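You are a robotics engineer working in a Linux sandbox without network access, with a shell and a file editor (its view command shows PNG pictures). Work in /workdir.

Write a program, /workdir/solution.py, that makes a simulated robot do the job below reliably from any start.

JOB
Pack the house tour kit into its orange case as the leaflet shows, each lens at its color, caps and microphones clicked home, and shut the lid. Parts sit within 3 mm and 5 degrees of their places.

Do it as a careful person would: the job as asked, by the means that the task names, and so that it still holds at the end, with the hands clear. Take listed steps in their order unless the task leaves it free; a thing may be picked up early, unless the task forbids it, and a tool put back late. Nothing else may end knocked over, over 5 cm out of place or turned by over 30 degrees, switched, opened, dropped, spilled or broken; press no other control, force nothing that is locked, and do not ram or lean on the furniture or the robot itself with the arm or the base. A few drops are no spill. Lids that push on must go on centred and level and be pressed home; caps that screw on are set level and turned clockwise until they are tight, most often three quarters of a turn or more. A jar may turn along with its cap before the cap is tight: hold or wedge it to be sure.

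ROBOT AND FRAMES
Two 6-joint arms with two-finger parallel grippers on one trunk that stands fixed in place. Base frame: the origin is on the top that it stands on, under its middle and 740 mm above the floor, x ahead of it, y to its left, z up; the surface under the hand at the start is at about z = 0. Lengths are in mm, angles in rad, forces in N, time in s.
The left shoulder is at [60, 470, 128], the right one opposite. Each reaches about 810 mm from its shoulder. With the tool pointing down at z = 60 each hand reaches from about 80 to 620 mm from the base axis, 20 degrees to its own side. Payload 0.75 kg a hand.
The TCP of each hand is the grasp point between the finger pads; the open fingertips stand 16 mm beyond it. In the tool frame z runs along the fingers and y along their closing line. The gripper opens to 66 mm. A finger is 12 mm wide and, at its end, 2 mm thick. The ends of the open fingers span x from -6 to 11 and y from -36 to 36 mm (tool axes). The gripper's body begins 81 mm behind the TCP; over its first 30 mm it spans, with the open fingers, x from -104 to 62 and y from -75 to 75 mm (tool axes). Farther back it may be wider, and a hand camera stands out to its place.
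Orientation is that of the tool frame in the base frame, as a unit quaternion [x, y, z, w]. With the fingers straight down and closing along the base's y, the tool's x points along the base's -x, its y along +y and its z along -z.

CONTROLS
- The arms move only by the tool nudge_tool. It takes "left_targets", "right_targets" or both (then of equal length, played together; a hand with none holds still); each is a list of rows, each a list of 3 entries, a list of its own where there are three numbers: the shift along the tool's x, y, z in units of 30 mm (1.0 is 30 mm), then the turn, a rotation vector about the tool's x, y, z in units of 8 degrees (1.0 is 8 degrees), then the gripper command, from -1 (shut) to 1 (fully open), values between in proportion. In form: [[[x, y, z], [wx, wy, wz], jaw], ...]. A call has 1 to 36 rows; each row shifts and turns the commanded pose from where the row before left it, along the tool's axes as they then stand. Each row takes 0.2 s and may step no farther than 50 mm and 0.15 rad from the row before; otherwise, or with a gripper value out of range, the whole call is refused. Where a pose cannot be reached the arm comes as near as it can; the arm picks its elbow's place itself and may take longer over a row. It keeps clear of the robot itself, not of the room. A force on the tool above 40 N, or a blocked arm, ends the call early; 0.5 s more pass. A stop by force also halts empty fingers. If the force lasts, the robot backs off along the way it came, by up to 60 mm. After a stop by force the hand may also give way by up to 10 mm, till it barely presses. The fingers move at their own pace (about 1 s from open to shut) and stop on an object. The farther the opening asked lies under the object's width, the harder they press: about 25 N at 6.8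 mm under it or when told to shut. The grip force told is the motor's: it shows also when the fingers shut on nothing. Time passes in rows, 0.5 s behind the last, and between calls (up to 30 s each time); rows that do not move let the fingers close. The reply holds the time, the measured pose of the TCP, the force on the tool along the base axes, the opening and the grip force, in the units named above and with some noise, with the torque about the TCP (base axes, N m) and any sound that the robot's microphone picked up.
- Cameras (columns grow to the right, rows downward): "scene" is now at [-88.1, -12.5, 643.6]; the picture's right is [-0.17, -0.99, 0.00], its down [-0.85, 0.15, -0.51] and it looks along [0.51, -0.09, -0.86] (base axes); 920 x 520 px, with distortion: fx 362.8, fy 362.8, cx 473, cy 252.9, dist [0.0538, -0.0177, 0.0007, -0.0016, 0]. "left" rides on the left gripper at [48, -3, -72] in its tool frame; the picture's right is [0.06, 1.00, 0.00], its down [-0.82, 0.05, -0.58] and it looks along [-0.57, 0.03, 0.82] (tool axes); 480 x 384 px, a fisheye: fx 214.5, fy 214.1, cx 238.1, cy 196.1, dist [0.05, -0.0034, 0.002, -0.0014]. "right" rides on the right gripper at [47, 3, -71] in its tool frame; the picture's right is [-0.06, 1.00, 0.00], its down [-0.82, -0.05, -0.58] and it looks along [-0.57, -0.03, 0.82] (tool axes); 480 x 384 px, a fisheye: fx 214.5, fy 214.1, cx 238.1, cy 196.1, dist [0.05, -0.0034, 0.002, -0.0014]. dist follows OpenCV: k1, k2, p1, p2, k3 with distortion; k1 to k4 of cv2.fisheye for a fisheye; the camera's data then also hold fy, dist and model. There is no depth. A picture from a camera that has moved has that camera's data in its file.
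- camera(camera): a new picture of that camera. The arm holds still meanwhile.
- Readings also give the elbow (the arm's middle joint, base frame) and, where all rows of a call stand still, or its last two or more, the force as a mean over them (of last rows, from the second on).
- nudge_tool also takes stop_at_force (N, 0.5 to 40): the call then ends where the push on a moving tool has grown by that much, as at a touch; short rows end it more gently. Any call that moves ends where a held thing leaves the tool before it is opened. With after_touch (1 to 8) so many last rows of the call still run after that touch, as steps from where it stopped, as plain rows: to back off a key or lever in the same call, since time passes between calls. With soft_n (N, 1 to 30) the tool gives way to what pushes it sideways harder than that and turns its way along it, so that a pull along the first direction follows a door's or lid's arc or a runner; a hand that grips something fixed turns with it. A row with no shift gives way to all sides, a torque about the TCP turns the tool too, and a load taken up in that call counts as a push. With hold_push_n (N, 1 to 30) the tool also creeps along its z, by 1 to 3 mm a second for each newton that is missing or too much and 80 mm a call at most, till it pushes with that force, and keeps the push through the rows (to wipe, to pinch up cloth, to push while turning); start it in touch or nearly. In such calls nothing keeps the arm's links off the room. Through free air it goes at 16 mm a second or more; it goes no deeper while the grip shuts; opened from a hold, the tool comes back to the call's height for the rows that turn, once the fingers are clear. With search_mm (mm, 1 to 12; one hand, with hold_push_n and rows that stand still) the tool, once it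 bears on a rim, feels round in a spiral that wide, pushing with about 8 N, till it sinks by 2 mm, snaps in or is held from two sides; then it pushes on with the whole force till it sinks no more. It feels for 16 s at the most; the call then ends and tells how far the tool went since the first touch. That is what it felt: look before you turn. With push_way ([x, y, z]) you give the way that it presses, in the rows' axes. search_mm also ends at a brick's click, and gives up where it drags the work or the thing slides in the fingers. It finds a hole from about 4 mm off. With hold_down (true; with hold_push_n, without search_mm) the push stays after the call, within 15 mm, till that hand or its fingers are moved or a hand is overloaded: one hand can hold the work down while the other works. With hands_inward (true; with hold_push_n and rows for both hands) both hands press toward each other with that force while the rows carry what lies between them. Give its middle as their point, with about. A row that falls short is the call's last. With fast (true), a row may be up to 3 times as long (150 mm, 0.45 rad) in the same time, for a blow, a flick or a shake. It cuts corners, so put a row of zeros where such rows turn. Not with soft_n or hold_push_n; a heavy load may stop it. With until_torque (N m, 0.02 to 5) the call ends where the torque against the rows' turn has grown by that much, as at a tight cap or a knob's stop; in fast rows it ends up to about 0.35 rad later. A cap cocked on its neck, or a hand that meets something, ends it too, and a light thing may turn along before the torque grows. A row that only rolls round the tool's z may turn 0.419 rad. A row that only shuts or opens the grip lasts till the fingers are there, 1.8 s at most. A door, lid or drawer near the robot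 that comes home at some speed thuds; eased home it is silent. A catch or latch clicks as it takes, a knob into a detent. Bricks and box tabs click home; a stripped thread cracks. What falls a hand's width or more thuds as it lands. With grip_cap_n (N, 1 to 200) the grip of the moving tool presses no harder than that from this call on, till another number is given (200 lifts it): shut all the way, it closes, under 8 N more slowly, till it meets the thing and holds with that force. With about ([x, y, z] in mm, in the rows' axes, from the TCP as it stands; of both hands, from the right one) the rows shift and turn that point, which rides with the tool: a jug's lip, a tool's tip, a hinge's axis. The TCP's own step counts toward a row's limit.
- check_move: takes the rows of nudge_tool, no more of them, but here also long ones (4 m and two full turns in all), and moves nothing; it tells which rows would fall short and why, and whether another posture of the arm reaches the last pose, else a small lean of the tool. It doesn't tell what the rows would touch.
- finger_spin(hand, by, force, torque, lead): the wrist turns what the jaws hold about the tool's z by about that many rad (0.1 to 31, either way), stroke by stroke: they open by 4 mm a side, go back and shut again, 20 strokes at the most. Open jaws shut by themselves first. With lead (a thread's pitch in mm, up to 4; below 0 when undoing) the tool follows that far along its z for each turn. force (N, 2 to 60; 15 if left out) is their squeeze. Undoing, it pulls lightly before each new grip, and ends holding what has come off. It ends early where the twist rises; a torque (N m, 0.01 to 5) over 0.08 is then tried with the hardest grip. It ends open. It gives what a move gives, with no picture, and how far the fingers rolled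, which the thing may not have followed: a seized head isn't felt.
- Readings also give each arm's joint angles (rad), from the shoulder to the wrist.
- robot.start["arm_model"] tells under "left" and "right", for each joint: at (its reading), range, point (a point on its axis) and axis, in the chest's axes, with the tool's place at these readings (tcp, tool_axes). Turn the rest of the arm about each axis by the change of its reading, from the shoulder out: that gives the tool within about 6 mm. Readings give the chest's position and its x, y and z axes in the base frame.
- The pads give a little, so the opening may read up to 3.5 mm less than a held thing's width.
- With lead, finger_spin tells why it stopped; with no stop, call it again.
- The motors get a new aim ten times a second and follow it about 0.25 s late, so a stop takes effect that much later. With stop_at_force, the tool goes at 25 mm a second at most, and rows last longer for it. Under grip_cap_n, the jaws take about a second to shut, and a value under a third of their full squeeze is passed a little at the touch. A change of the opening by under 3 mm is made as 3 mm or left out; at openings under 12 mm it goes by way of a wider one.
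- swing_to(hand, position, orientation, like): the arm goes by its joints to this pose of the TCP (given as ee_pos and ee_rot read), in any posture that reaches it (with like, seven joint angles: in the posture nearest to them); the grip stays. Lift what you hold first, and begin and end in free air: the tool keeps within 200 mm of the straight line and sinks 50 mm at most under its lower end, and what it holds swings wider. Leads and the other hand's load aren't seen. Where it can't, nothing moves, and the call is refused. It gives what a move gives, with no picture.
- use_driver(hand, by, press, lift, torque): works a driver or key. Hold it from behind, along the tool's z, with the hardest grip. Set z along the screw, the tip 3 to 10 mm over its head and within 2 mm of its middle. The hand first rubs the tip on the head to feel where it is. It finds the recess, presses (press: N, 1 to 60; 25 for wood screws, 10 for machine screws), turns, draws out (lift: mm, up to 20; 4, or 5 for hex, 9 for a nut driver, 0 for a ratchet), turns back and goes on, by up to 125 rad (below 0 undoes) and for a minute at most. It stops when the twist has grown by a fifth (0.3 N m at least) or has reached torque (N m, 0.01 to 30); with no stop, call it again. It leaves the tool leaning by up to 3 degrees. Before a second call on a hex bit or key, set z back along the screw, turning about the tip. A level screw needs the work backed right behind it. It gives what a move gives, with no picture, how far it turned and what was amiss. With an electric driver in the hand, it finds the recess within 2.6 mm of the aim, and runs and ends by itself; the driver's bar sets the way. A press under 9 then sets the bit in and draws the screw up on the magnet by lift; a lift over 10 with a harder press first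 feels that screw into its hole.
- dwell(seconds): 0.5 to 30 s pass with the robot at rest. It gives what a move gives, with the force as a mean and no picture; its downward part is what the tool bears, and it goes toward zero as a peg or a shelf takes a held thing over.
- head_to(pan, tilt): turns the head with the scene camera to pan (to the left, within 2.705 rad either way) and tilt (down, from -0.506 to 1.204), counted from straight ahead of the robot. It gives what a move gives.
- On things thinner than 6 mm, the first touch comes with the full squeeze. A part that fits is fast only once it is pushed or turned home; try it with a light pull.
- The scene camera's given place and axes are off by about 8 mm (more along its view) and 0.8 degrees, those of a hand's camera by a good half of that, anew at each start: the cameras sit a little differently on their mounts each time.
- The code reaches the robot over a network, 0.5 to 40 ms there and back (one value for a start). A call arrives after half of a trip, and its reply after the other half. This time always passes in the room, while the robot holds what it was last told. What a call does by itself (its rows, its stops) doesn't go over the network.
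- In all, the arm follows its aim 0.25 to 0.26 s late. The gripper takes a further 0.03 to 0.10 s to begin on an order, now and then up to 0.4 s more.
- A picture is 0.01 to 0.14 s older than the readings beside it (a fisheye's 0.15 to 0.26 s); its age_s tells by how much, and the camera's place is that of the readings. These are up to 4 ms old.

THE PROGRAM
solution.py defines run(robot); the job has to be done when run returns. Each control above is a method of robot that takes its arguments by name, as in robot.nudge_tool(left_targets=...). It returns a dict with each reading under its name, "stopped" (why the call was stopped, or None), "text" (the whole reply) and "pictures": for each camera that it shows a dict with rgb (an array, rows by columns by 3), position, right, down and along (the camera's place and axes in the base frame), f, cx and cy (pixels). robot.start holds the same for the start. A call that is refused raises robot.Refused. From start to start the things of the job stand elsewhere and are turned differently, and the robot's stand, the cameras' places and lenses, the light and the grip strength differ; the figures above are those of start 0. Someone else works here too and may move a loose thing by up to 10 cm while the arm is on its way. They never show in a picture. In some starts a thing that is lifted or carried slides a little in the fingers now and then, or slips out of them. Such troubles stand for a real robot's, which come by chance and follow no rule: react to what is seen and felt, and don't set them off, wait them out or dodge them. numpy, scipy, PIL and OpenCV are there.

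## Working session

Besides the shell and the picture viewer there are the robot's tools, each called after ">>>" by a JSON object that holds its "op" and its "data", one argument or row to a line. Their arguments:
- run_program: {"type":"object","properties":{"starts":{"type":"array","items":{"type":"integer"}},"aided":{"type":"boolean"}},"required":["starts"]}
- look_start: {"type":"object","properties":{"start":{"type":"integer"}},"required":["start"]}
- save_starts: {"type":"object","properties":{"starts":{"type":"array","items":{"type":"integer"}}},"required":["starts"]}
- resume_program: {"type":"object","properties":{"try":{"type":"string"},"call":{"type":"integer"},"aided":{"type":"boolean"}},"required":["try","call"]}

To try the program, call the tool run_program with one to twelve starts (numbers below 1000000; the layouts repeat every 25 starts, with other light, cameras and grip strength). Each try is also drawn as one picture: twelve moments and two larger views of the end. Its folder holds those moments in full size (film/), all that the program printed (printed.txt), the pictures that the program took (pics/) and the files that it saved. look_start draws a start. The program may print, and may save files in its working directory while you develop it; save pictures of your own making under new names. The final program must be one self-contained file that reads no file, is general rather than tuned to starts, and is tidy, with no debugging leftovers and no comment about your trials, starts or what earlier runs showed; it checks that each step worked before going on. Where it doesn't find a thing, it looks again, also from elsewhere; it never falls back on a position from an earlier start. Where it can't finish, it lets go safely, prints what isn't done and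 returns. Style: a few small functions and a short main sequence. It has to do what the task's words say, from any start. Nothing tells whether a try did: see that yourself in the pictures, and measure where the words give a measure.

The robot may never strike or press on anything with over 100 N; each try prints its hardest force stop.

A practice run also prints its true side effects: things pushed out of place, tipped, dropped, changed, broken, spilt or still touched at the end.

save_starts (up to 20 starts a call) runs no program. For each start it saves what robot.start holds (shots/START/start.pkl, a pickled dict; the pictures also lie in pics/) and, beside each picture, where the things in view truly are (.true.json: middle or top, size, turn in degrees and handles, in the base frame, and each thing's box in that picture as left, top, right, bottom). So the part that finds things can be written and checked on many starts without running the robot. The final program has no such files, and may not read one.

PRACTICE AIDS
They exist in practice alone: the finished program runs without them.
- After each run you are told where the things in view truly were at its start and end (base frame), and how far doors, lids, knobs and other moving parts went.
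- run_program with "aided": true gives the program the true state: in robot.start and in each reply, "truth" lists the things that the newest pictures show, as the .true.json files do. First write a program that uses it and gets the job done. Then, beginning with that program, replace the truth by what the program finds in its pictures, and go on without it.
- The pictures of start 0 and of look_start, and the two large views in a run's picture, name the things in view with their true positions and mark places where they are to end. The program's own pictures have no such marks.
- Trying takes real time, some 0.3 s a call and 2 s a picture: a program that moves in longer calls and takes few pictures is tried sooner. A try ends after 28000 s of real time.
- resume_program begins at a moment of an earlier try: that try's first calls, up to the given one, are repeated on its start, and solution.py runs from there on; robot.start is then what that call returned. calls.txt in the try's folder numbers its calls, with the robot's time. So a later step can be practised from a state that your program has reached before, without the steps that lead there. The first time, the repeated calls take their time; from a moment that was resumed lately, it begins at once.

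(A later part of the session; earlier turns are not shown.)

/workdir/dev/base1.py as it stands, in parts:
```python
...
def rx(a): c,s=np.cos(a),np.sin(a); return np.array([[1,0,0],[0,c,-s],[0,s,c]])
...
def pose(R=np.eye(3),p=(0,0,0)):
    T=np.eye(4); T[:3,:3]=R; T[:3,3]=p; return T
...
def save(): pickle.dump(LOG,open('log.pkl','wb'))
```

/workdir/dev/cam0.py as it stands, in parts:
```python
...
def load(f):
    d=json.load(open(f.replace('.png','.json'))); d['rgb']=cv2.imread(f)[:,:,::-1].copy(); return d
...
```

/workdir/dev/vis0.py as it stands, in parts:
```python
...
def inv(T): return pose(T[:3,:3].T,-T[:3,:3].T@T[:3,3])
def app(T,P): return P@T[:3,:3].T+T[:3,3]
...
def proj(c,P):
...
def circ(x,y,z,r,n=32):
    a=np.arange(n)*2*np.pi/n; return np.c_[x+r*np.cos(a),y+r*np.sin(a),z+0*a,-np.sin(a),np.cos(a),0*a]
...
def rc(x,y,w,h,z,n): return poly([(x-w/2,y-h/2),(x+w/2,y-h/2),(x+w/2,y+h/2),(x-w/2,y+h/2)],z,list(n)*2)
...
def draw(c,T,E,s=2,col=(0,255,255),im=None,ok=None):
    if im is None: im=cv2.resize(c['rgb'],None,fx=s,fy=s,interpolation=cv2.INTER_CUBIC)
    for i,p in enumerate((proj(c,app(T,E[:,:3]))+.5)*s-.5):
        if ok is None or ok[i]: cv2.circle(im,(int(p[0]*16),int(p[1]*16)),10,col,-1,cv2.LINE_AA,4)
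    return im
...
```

>>> {"op": "save_starts", "data": {
  "starts": [25,26,27,28,29,30,31,32,33,34,35,36,37,38,39,40,41,42,43,44]
}}

```text
shots/25: start.pkl, pics/000_scene.true.json, pics/000_right.true.json, pics/000_left.true.json
shots/26: start.pkl, pics/000_scene.true.json, pics/000_right.true.json, pics/000_left.true.json
shots/27: start.pkl, pics/000_scene.true.json, pics/000_right.true.json, pics/000_left.true.json
shots/28: start.pkl, pics/000_scene.true.json, pics/000_right.true.json, pics/000_left.true.json
shots/29: start.pkl, pics/000_scene.true.json, pics/000_right.true.json, pics/000_left.true.json
shots/30: start.pkl, pics/000_scene.true.json, pics/000_right.true.json, pics/000_left.true.json
shots/31: start.pkl, pics/000_scene.true.json, pics/000_right.true.json, pics/000_left.true.json
shots/32: start.pkl, pics/000_scene.true.json, pics/000_right.true.json, pics/000_left.true.json
shots/33: start.pkl, pics/000_scene.true.json, pics/000_right.true.json, pics/000_left.true.json
shots/34: start.pkl, pics/000_scene.true.json, pics/000_right.true.json, pics/000_left.true.json
shots/35: start.pkl, pics/000_scene.true.json, pics/000_right.true.json, pics/000_left.true.json
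shots/36: start.pkl, pics/000_scene.true.json, pics/000_right.true.json, pics/000_left.true.json
shots/37: start.pkl, pics/000_scene.true.json, pics/000_right.true.json, pics/000_left.true.json
shots/38: start.pkl, pics/000_scene.true.json, pics/000_right.true.json, pics/000_left.true.json
shots/39: start.pkl, pics/000_scene.true.json, pics/000_right.true.json, pics/000_left.true.json
shots/40: start.pkl, pics/000_scene.true.json, pics/000_right.true.json, pics/000_left.true.json
shots/41: start.pkl, pics/000_scene.true.json, pics/000_right.true.json, pics/000_left.true.json
shots/42: start.pkl, pics/000_scene.true.json, pics/000_right.true.json, pics/000_left.true.json
shots/43: start.pkl, pics/000_scene.true.json, pics/000_right.true.json, pics/000_left.true.json
shots/44: start.pkl, pics/000_scene.true.json, pics/000_right.true.json, pics/000_left.true.json
```

>>> {"op": "save_starts", "data": {
  "starts": [45,46,47,48,49,50,51,52,53,54,55,56,57,58,59,60,61,62,63,64]
}}

```text
shots/45: start.pkl, pics/000_scene.true.json, pics/000_right.true.json, pics/000_left.true.json
shots/46: start.pkl, pics/000_scene.true.json, pics/000_right.true.json, pics/000_left.true.json
shots/47: start.pkl, pics/000_scene.true.json, pics/000_right.true.json, pics/000_left.true.json
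shots/48: start.pkl, pics/000_scene.true.json, pics/000_right.true.json, pics/000_left.true.json
shots/49: start.pkl, pics/000_scene.true.json, pics/000_right.true.json, pics/000_left.true.json
shots/50: start.pkl, pics/000_scene.true.json, pics/000_right.true.json, pics/000_left.true.json
shots/51: start.pkl, pics/000_scene.true.json, pics/000_right.true.json, pics/000_left.true.json
shots/52: start.pkl, pics/000_scene.true.json, pics/000_right.true.json, pics/000_left.true.json
shots/53: start.pkl, pics/000_scene.true.json, pics/000_right.true.json, pics/000_left.true.json
shots/54: start.pkl, pics/000_scene.true.json, pics/000_right.true.json, pics/000_left.true.json
shots/55: start.pkl, pics/000_scene.true.json, pics/000_right.true.json, pics/000_left.true.json
shots/56: start.pkl, pics/000_scene.true.json, pics/000_right.true.json, pics/000_left.true.json
shots/57: start.pkl, pics/000_scene.true.json, pics/000_right.true.json, pics/000_left.true.json
shots/58: start.pkl, pics/000_scene.true.json, pics/000_right.true.json, pics/000_left.true.json
shots/59: start.pkl, pics/000_scene.true.json, pics/000_right.true.json, pics/000_left.true.json
shots/60: start.pkl, pics/000_scene.true.json, pics/000_right.true.json, pics/000_left.true.json
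shots/61: start.pkl, pics/000_scene.true.json, pics/000_right.true.json, pics/000_left.true.json
shots/62: start.pkl, pics/000_scene.true.json, pics/000_right.true.json, pics/000_left.true.json
shots/63: start.pkl, pics/000_scene.true.json, pics/000_right.true.json, pics/000_left.true.json
shots/64: start.pkl, pics/000_scene.true.json, pics/000_right.true.json, pics/000_left.true.json
```

```bash
cd /workdir; python3 - <<'EOF'
from PIL import Image, ImageDraw
W=Image.new('RGB',(1920,1500))
for i,s in enumerate(range(7,43)):
    m=Image.open(f'/workdir/shots/{s}/pics/000_scene.png').crop((150,20,790,520)).resize((320,250),Image.LANCZOS); ImageDraw.Draw(m).text((3,3),str(s),fill=(255,255,0)); W.paste(m,(i%6*320,i//6*250))
W.save('/workdir/v/a.png')
EOF
```

```text
(no output)
```

View /workdir/v/a.png

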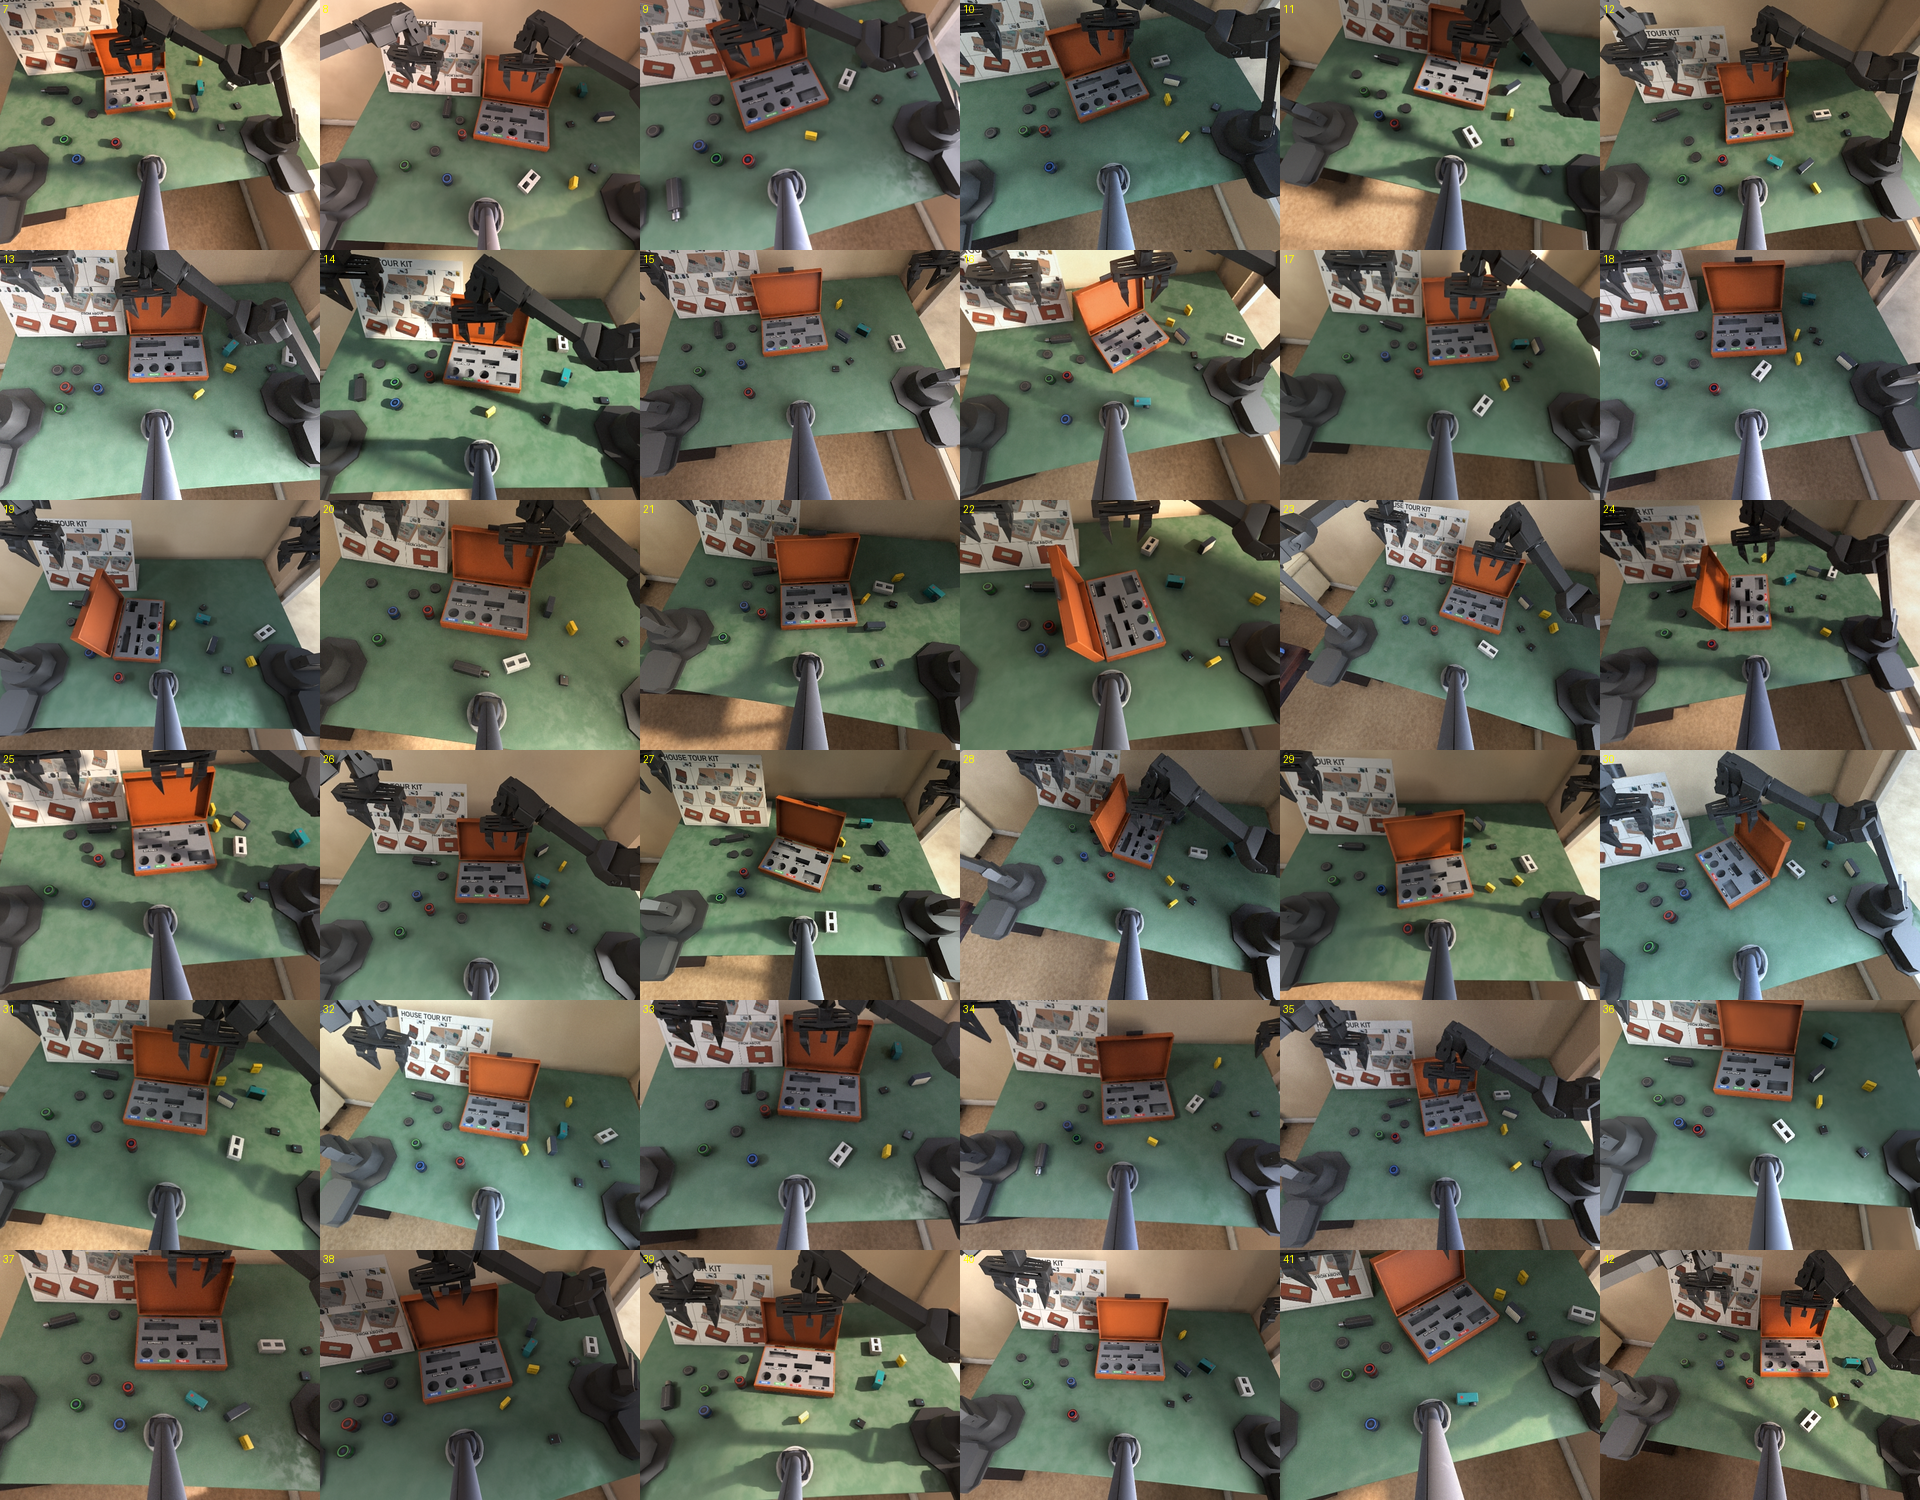

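```bash
cd /workdir; cat > dev/depths.py <<'EOF'
import sys; sys.path.insert(0,'/workdir/dev')
from vis0 import *
from matplotlib_free import inside
EOF
cat > dev/depths.py <<'EOF'
import sys; sys.path.insert(0,'/workdir/dev')
from vis0 import *
v,L,Ts,masks=pickle.load(open('/workdir/dev/ba0.pkl','rb'))
for T in Ts: T[:3,3]=T[:3,3]/1.0035+T[:3,2]*36*(1/1.0035-1)
G=[]
for l in L:
    g=cv2.GaussianBlur(np.log(l['c']['rgb'].astype(np.float32)+15),(0,0),.8); G.append((cv2.Sobel(g,-1,1,0),cv2.Sobel(g,-1,0,1)))
def strength(E,keep=None,views=None):
    tot=[]
    for k in (views or range(len(L))):
        l,T,(gx,gy)=L[k],Ts[k],G[k]
        uv=proj(l['c'],app(T,E[:,:3])); t=proj(l['c'],app(T,E[:,:3]+.2*E[:,3:]))-uv; t/=np.linalg.norm(t,axis=1,keepdims=True); u=uv.astype(np.float32)[None]
        ok=(uv[:,0]>3)&(uv[:,0]<476)&(uv[:,1]>3)&(uv[:,1]<380); ok&=~masks[l['side']][np.clip(uv[:,1].astype(int),0,383),np.clip(uv[:,0].astype(int),0,479)]
        if keep: ok&=keep(E,inv(T)[:3,3])
        a=cv2.remap(gx,u[...,0],u[...,1],1)[0]*t[:,1:]-cv2.remap(gy,u[...,0],u[...,1],1)[0]*t[:,:1]
        tot+=list(np.sqrt(np.linalg.norm(a,axis=1))[ok])
    return np.mean(tot) if len(tot)>20 else 0
def peaks(xs,s):
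    s=np.array(s); i=[k for k in range(1,len(s)-1) if s[k]>=s[k-1] and s[k]>s[k+1]]; i=sorted(i,key=lambda k:-s[k])[:4]; return [(float(xs[k]),round(float(s[k]),2)) for k in i], round(float(np.median(s)),2)
if __name__=='__main__':
  for name,(x,y,w,h) in dict(blue=(-105,-48,35,0),green=(-50,-48,35,0),red=(5,-48,35,0),charger=(85,-48,73,39),light=(22,8,67,23),batt=(-55,4,35,14),tripod=(-74.75,52,83.5,29),head=(-18,52,30,21.6),cam=(95,52,59,27)).items():
    def keep(E,o):
        P=E[:,:3]+(o-E[:,:3])*((36-E[:,2])/(o[2]-E[:,2]))[:,None]
        return np.hypot(P[:,0]-x,P[:,1]-y)<w/2-2.5 if h==0 else (abs(P[:,0]-x)<w/2-2)&(abs(P[:,1]-y)<h/2-2)
    ds=np.arange(5,35,.5); print(name,peaks(ds,[strength(circ(x,y,36-d,w/2,60) if h==0 else rc(x,y,w,h,36-d,(30,15)),keep) for d in ds]))
EOF
python3 dev/depths.py; python3 - <<'EOF'
import sys; sys.path.insert(0,'/workdir/dev')
from depths import *
lid=pose(rx(np.radians(-105)),[0,93,36])@pose(p=[0,-93,-36])
E=np.vstack([rc(0,0,280,180,36,(40,30)),rc(0,0,280,180,66,(40,30))]); E[:,:3]=app(lid,E[:,:3])
out=[draw(L[i]['c'],Ts[i],E,2)[::-1,::-1] for i in (0,11,13)]
c=[l for l in pickle.load(open('/workdir/runs/006_start0/log.pkl','rb')) if l['kind']=='pic'][-1]['c']
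out.append(cv2.resize(c['rgb'][100:330,330:618],(960,768),interpolation=cv2.INTER_CUBIC))
cv2.imwrite('/workdir/v/a.png',cv2.resize(np.vstack([np.hstack(out[:2]),np.hstack(out[2:])]),None,fx=.85,fy=.85,interpolation=cv2.INTER_AREA)[:,:,::-1])
EOF
```

```text
blue ([(18.0, 0.91), (6.5, 0.72), (31.5, 0.51)], 0.63)
green ([(14.5, 0.85), (19.5, 0.64), (21.5, 0.63), (32.0, 0.59)], 0.62)
red ([(26.0, 1.18), (5.5, 0.73), (7.0, 0.7), (11.0, 0.7)], 0.74)
charger ([(16.5, 0.95), (7.0, 0.81), (21.5, 0.74), (31.5, 0.7)], 0.71)
light ([(26.5, 1.19), (13.5, 0.65), (6.0, 0.64), (11.5, 0.6)], 0.81)
batt ([(25.0, 1.78), (7.0, 0.82), (6.0, 0.8), (11.5, 0.77)], 1.2)
tripod ([(14.5, 0.7), (6.0, 0.53), (7.5, 0.53), (9.0, 0.52)], 0.51)
head ([(13.5, 0.88), (19.5, 0.55), (8.0, 0.55), (7.0, 0.55)], 0.53)
cam ([(25.0, 0.91), (28.0, 0.8), (8.5, 0.72)], 0.7)
```

View /workdir/v/a.png

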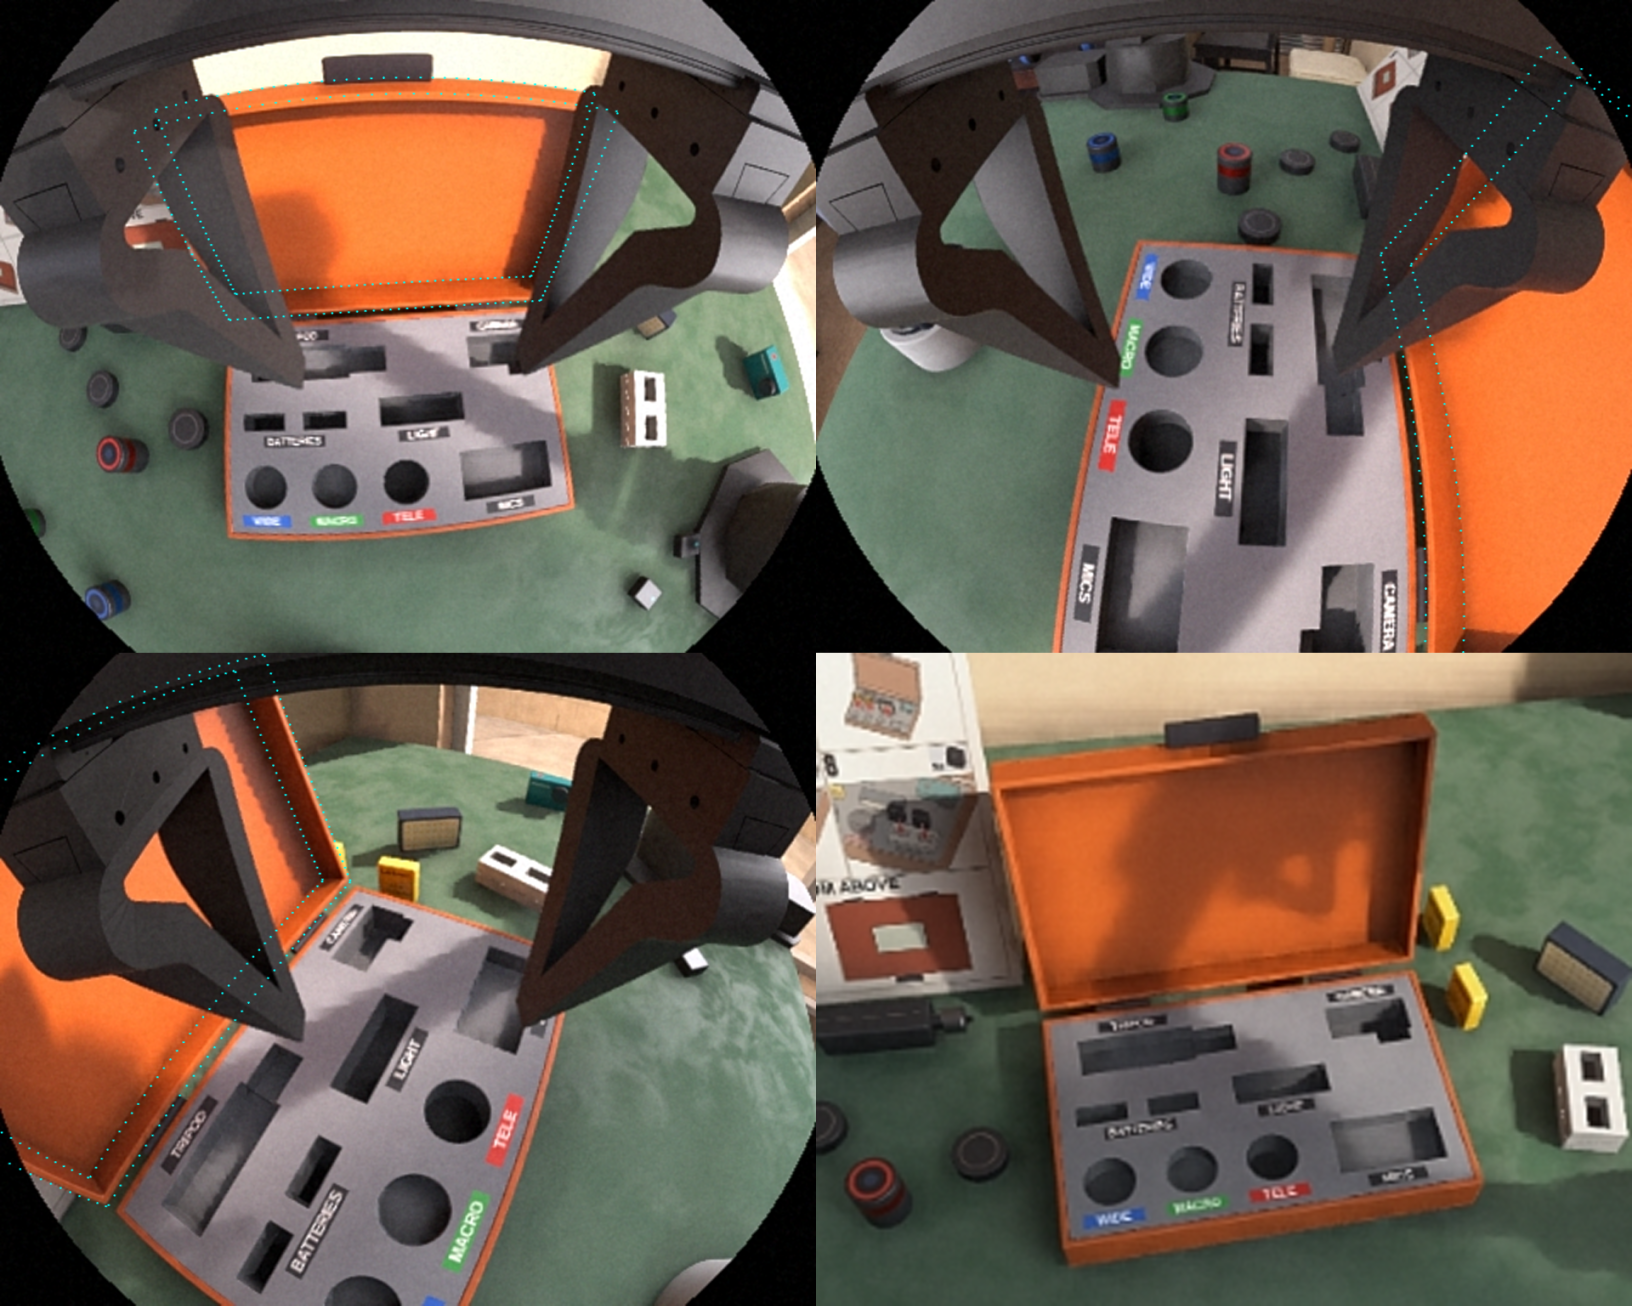

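```bash
cd /workdir && ls -la . dev runs && wc -l dev/*.py
```

```text
.:
total 44
drwxr-xr-x  8 agent agent 4096 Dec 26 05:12 .
drwxr-xr-x 22 root  root  4096 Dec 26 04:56 ..
drwxr-xr-x  2 agent agent 4096 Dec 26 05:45 dev
drwxr-xr-x  2 agent agent 4096 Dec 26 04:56 pics
drwxr-xr-x  9 agent agent 4096 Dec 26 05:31 runs
drwxr-xr-x 67 agent agent 4096 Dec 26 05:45 shots
-rw-r--r--  1 agent agent 4942 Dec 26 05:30 solution.py
drwxr-xr-x  3 agent agent 4096 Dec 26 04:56 start0
drwxr-xr-x  2 agent agent 4096 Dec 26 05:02 v

dev:
total 15636
drwxr-xr-x 2 agent agent     4096 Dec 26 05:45 .
drwxr-xr-x 8 agent agent     4096 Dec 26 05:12 ..
-rw-r--r-- 1 agent agent 15956631 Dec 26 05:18 ba0.pkl
-rw-r--r-- 1 agent agent     1647 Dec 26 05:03 base0.py
-rw-r--r-- 1 agent agent     3139 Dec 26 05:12 base1.py
-rw-r--r-- 1 agent agent      795 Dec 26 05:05 cam0.py
-rw-r--r-- 1 agent agent     1822 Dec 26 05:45 depths.py
-rw-r--r-- 1 agent agent     2681 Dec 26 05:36 finger.pkl
-rw-r--r-- 1 agent agent     3381 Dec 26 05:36 finger_ba.py
-rw-r--r-- 1 agent agent     4724 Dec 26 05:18 foam_ba.py
-rw-r--r-- 1 agent agent     2506 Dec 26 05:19 kin_fit.py
-rw-r--r-- 1 agent agent     1021 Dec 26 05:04 mont.py
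-rw-r--r-- 1 agent agent     3440 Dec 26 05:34 vis0.py

runs:
total 36
drwxr-xr-x 9 agent agent 4096 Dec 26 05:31 .
drwxr-xr-x 8 agent agent 4096 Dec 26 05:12 ..
drwxr-xr-x 3 agent agent 4096 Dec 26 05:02 003_start2
drwxr-xr-x 4 agent agent 4096 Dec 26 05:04 004_start2
drwxr-xr-x 4 agent agent 4096 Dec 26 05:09 005_start27
drwxr-xr-x 4 agent agent 4096 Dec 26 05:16 006_start0
drwxr-xr-x 4 agent agent 4096 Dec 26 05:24 007_start0
drwxr-xr-x 4 agent agent 4096 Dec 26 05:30 008_start0
drwxr-xr-x 4 agent agent 4096 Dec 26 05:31 009_start0
   29 dev/base0.py
   50 dev/base1.py
   14 dev/cam0.py
   25 dev/depths.py
   43 dev/finger_ba.py
   64 dev/foam_ba.py
   39 dev/kin_fit.py
   16 dev/mont.py
   51 dev/vis0.py
  331 total
```

```bash
cd /workdir && cat dev/base1.py dev/vis0.py dev/mont.py
```

```text
import numpy as np, cv2, pickle, time, os
from scipy.spatial.transform import Rotation as Rot
np.set_printoptions(precision=2, suppress=True, linewidth=200)
def rx(a): c,s=np.cos(a),np.sin(a); return np.array([[1,0,0],[0,c,-s],[0,s,c]])
def ry(a): c,s=np.cos(a),np.sin(a); return np.array([[c,0,s],[0,1,0],[-s,0,c]])
def rz(a): c,s=np.cos(a),np.sin(a); return np.array([[c,-s,0],[s,c,0],[0,0,1]])
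def pose(R=np.eye(3),p=(0,0,0)):
    T=np.eye(4); T[:3,:3]=R; T[:3,3]=p; return T
def down(yaw,pitch=0.,roll=0.): return rz(np.radians(yaw))@ry(-np.radians(pitch))@rx(np.radians(roll))@np.diag([-1.,1,-1])
SG={'left':-1,'right':1}
def fk(side,q):
    s=SG[side]; Z=rz(s*q[0]); F=Z@ry(q[1]+q[2]); R=F@rz(s*q[3])@ry(q[4])@rz(s*q[5])
    return pose(R,np.array([60,-470*s,127.8])+Z@ry(q[1])@[59.6,0,300]+F[:,2]*300+R[:,2]*199.7)
def ik(side,T):
    s=SG[side]; w=T[:3,3]-199.7*T[:3,2]-[60,-470*s,127.8]; az=np.arctan2(w[1],w[0]); r=np.hypot(w[0],w[1]); d=np.linalg.norm(w)
    a=np.hypot(59.6,300); o=np.arctan2(59.6,300); c=(d*d-a*a-300**2)/(2*a*300)
    if abs(c)>1: return None
    e=np.arccos(c); q1=np.arctan2(r,w[2])-np.arctan2(300*np.sin(e),a+300*np.cos(e))-o; q2=e+o
    M=(rz(az)@ry(q1+q2)).T@T[:3,:3]
    return np.array([s*az,q1,q2,s*np.arctan2(M[1,2],M[0,2]),np.arccos(M[2,2]),s*np.arctan2(M[2,1],-M[2,0])])
LOG=[]
class Arm:
    def __init__(s, robot, side):
        s.r=robot; s.side=side; s.jaw=1.0; s.read(robot.start); s.cmd=s.q.copy()
    def read(s, d):
        s.d=d
        s.p=np.array(d[s.side+'_ee_pos']); s.R=Rot.from_quat(d[s.side+'_ee_rot']).as_matrix()
        s.q=np.delete(d[s.side+'_joint angles'],2); s.F=np.array(d[s.side+'_wrist_force']); s.w=d[s.side+'_grip_width']
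    def goq(s,q,step=40.,extra=0,**k):
        n=1
        while True:
            Ts=[fk(s.side,s.cmd+(q-s.cmd)*i/n) for i in range(n+1)]
            D=[np.linalg.inv(a)@b for a,b in zip(Ts,Ts[1:])]
            rv=[Rot.from_matrix(d[:3,:3]).as_rotvec() for d in D]
            if max(np.linalg.norm(d[:3,3]) for d in D)<=step and max(map(np.linalg.norm,rv))<0.145: break
            n+=1
        rows=[[list(map(float,d[:3,3]/30)),list(map(float,np.degrees(r)/8)),float(s.jaw)] for d,r in zip(D,rv)]+[[[0,0,0],[0,0,0],float(s.jaw)]]*extra
        for i in range(0,len(rows),36):
            d=s.r.nudge_tool(**{s.side+'_targets':rows[i:i+36]},**k); s.read(d)
            if d['stopped']: print('STOP',d['stopped'])
        s.cmd=np.array(q); LOG.append(dict(kind='move',side=s.side,cmd=s.cmd.copy(),q=s.q.copy(),p=s.p.copy(),R=s.R.copy(),F=s.F.copy(),M=np.array(d[s.side+'_moment']),t=d['t'],w=s.w))
        return d
    def go(s,p,R,**k):
        q=ik(s.side,pose(R,p))
        if q is None or q[4]<0.25 or q[4]>2.15 or abs(q[5])>3.0 or q[2]>3.05: print('unreachable',p,q); return None
        return s.goq(q,**k)
    def pic(s,cam=None,tag=''):
        d=s.r.camera(camera=cam or s.side); c=d['pictures'][cam or s.side]
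        LOG.append(dict(kind='pic',side=s.side,cam=cam or s.side,c=c,q=s.q.copy(),p=s.p.copy(),R=s.R.copy(),cmd=s.cmd.copy(),w=s.w,tag=tag,truth=d.get('truth'))); return c
def save(): pickle.dump(LOG,open('log.pkl','wb'))
import sys; sys.path.insert(0,'/workdir/dev')
from base1 import *
from scipy.optimize import least_squares
def campose(c): 
    U,_,V=np.linalg.svd(np.array([c['right'],c['down'],c['along']],float).T); return pose(U@V,c['position'])
def inv(T): return pose(T[:3,:3].T,-T[:3,:3].T@T[:3,3])
def app(T,P): return P@T[:3,:3].T+T[:3,3]
def tw(x): return pose(Rot.from_rotvec(x[3:6]).as_matrix(),x[:3])
def proj(c,P):
    k=c['dist']
    if c['model']=='fisheye':
        r=np.hypot(P[...,0],P[...,1])+1e-9; t=np.arctan2(r,P[...,2]); t2=t*t
        s=t*(1+t2*(k[0]+t2*(k[1]+t2*(k[2]+t2*k[3]))))/r; x,y=P[...,0]*s,P[...,1]*s
    else:
        a,b=P[...,0]/P[...,2],P[...,1]/P[...,2]; r2=a*a+b*b; s=1+r2*(k[0]+r2*(k[1]+r2*k[4]))
        x=a*s+2*k[2]*a*b+k[3]*(r2+2*a*a); y=b*s+k[2]*(r2+2*b*b)+2*k[3]*a*b
    return np.stack([c['f']*x+c['cx'],c['fy']*y+c['cy']],-1)
def rays(c,uv):
    K=np.array([[c['f'],0,c['cx']],[0,c['fy'],c['cy']],[0,0,1.]]); D=np.array(c['dist'],float); uv=np.array(uv,float).reshape(-1,1,2)
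    n=(cv2.fisheye.undistortPoints(uv,K,D) if c['model']=='fisheye' else cv2.undistortPoints(uv,K,D)).reshape(-1,2)
    r=np.c_[n,np.ones(len(n))]; return r/np.linalg.norm(r,axis=1,keepdims=True)
def rect(c,T,x0,x1,y0,y1,z,s):
    """T: object in camera. top view, y up"""
    X,Y=np.meshgrid(np.arange(x0,x1,1/s),np.arange(y1,y0,-1/s)); uv=proj(c,app(T,np.stack([X,Y,X*0+z],-1))).astype(np.float32)
    return cv2.remap(c['rgb'],uv[...,0],uv[...,1],cv2.INTER_CUBIC)
def seg(a,b,d=3.,m=1.2):
    a,b=np.array(a,float),np.array(b,float); L=np.linalg.norm(b-a); n=d if isinstance(d,int) else max(2,int(L/d)); t=(b-a)/L
    return np.c_[a+np.outer(np.linspace(m,L-m,n),t),np.tile(t,(n,1))]
def circ(x,y,z,r,n=32):
    a=np.arange(n)*2*np.pi/n; return np.c_[x+r*np.cos(a),y+r*np.sin(a),z+0*a,-np.sin(a),np.cos(a),0*a]
def poly(xy,z,n): return np.vstack([seg([*a,z],[*b,z],k) for a,b,k in zip(xy,xy[1:]+xy[:1],n)])
def rc(x,y,w,h,z,n): return poly([(x-w/2,y-h/2),(x+w/2,y-h/2),(x+w/2,y+h/2),(x-w/2,y+h/2)],z,list(n)*2)
def find(c,T,E,r,mask=None,sig=0.7):
    uv=proj(c,app(T,E[:,:3])); t=proj(c,app(T,E[:,:3]+.2*E[:,3:6]))-uv; t/=np.linalg.norm(t,axis=1,keepdims=True)+1e-9; n=np.c_[t[:,1],-t[:,0]]
    o=np.arange(-r-1,r+1.01,.5); im=cv2.GaussianBlur(c['rgb'].astype(np.float32),(0,0),sig)
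    pr=0
    for k in (-1,0,1):
        g=(uv[:,None]+o[None,:,None]*n[:,None]+k*t[:,None]).astype(np.float32); pr=pr+cv2.remap(im,g[...,0],g[...,1],cv2.INTER_CUBIC)/3
    G=np.linalg.norm(pr[:,2:]-pr[:,:-2],axis=2); o=o[1:-1]
    pk=(G[:,1:-1]>=G[:,2:])&(G[:,1:-1]>=G[:,:-2]); S=np.where(pk,np.sqrt(G[:,1:-1])*np.exp(-.5*(o[1:-1]/r)**2),0); i=S.argmax(1)+1; a=np.arange(len(G))
    l,m,h=G[a,i-1],G[a,i],G[a,i+1]; off=o[i]+.25*(l-h)/np.minimum(l-2*m+h,-1e-6)
    H,W=im.shape[:2]; ok=(S.max(1)>0)&(m>4)&(uv[:,0]>4)&(uv[:,0]<W-5)&(uv[:,1]>4)&(uv[:,1]<H-5)
    if mask is not None: ok&=~mask[np.clip(uv[:,1].astype(int),0,H-1),np.clip(uv[:,0].astype(int),0,W-1)]
    return uv+off[:,None]*n,n,ok,m
def draw(c,T,E,s=2,col=(0,255,255),im=None,ok=None):
    if im is None: im=cv2.resize(c['rgb'],None,fx=s,fy=s,interpolation=cv2.INTER_CUBIC)
    for i,p in enumerate((proj(c,app(T,E[:,:3]))+.5)*s-.5):
        if ok is None or ok[i]: cv2.circle(im,(int(p[0]*16),int(p[1]*16)),10,col,-1,cv2.LINE_AA,4)
    return im
def mount0(side):
    s=SG[side]; return pose(rz(s*.0602)@np.array([[0,-.819,-.574],[1,0,0],[0,-.574,.819]])/1.00012,[47,s*2.8,-71.3])
import sys
from PIL import Image, ImageDraw
def mont(files, out, cols=3, scale=1.0, rot=False, crop=None):
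    ims=[Image.open(f).convert('RGB') for f in files]
    if crop: ims=[m.crop(crop) for m in ims]
    if rot: ims=[m.rotate(180) for m in ims]
    ims=[m.resize((int(m.width*scale),int(m.height*scale)),Image.LANCZOS) for m in ims]
    w=max(m.width for m in ims); h=max(m.height for m in ims)
    W=Image.new('RGB',(w*cols,h*((len(ims)+cols-1)//cols)))
    for i,m in enumerate(ims):
        W.paste(m,((i%cols)*w,(i//cols)*h)); ImageDraw.Draw(W).text(((i%cols)*w+3,(i//cols)*h+3),files[i].split('/')[-1],fill=(255,255,0))
    W.save(out)
if __name__=='__main__':
    import argparse
    a=argparse.ArgumentParser(); a.add_argument('f',nargs='+'); a.add_argument('-o',default='/workdir/v/a.png'); a.add_argument('-c',type=int,default=3); a.add_argument('-s',type=float,default=1); a.add_argument('-r',action='store_true'); a.add_argument('-k',type=int,nargs=4)
    a=a.parse_args(); mont(a.f,a.o,a.c,a.s,a.r,a.k)
```

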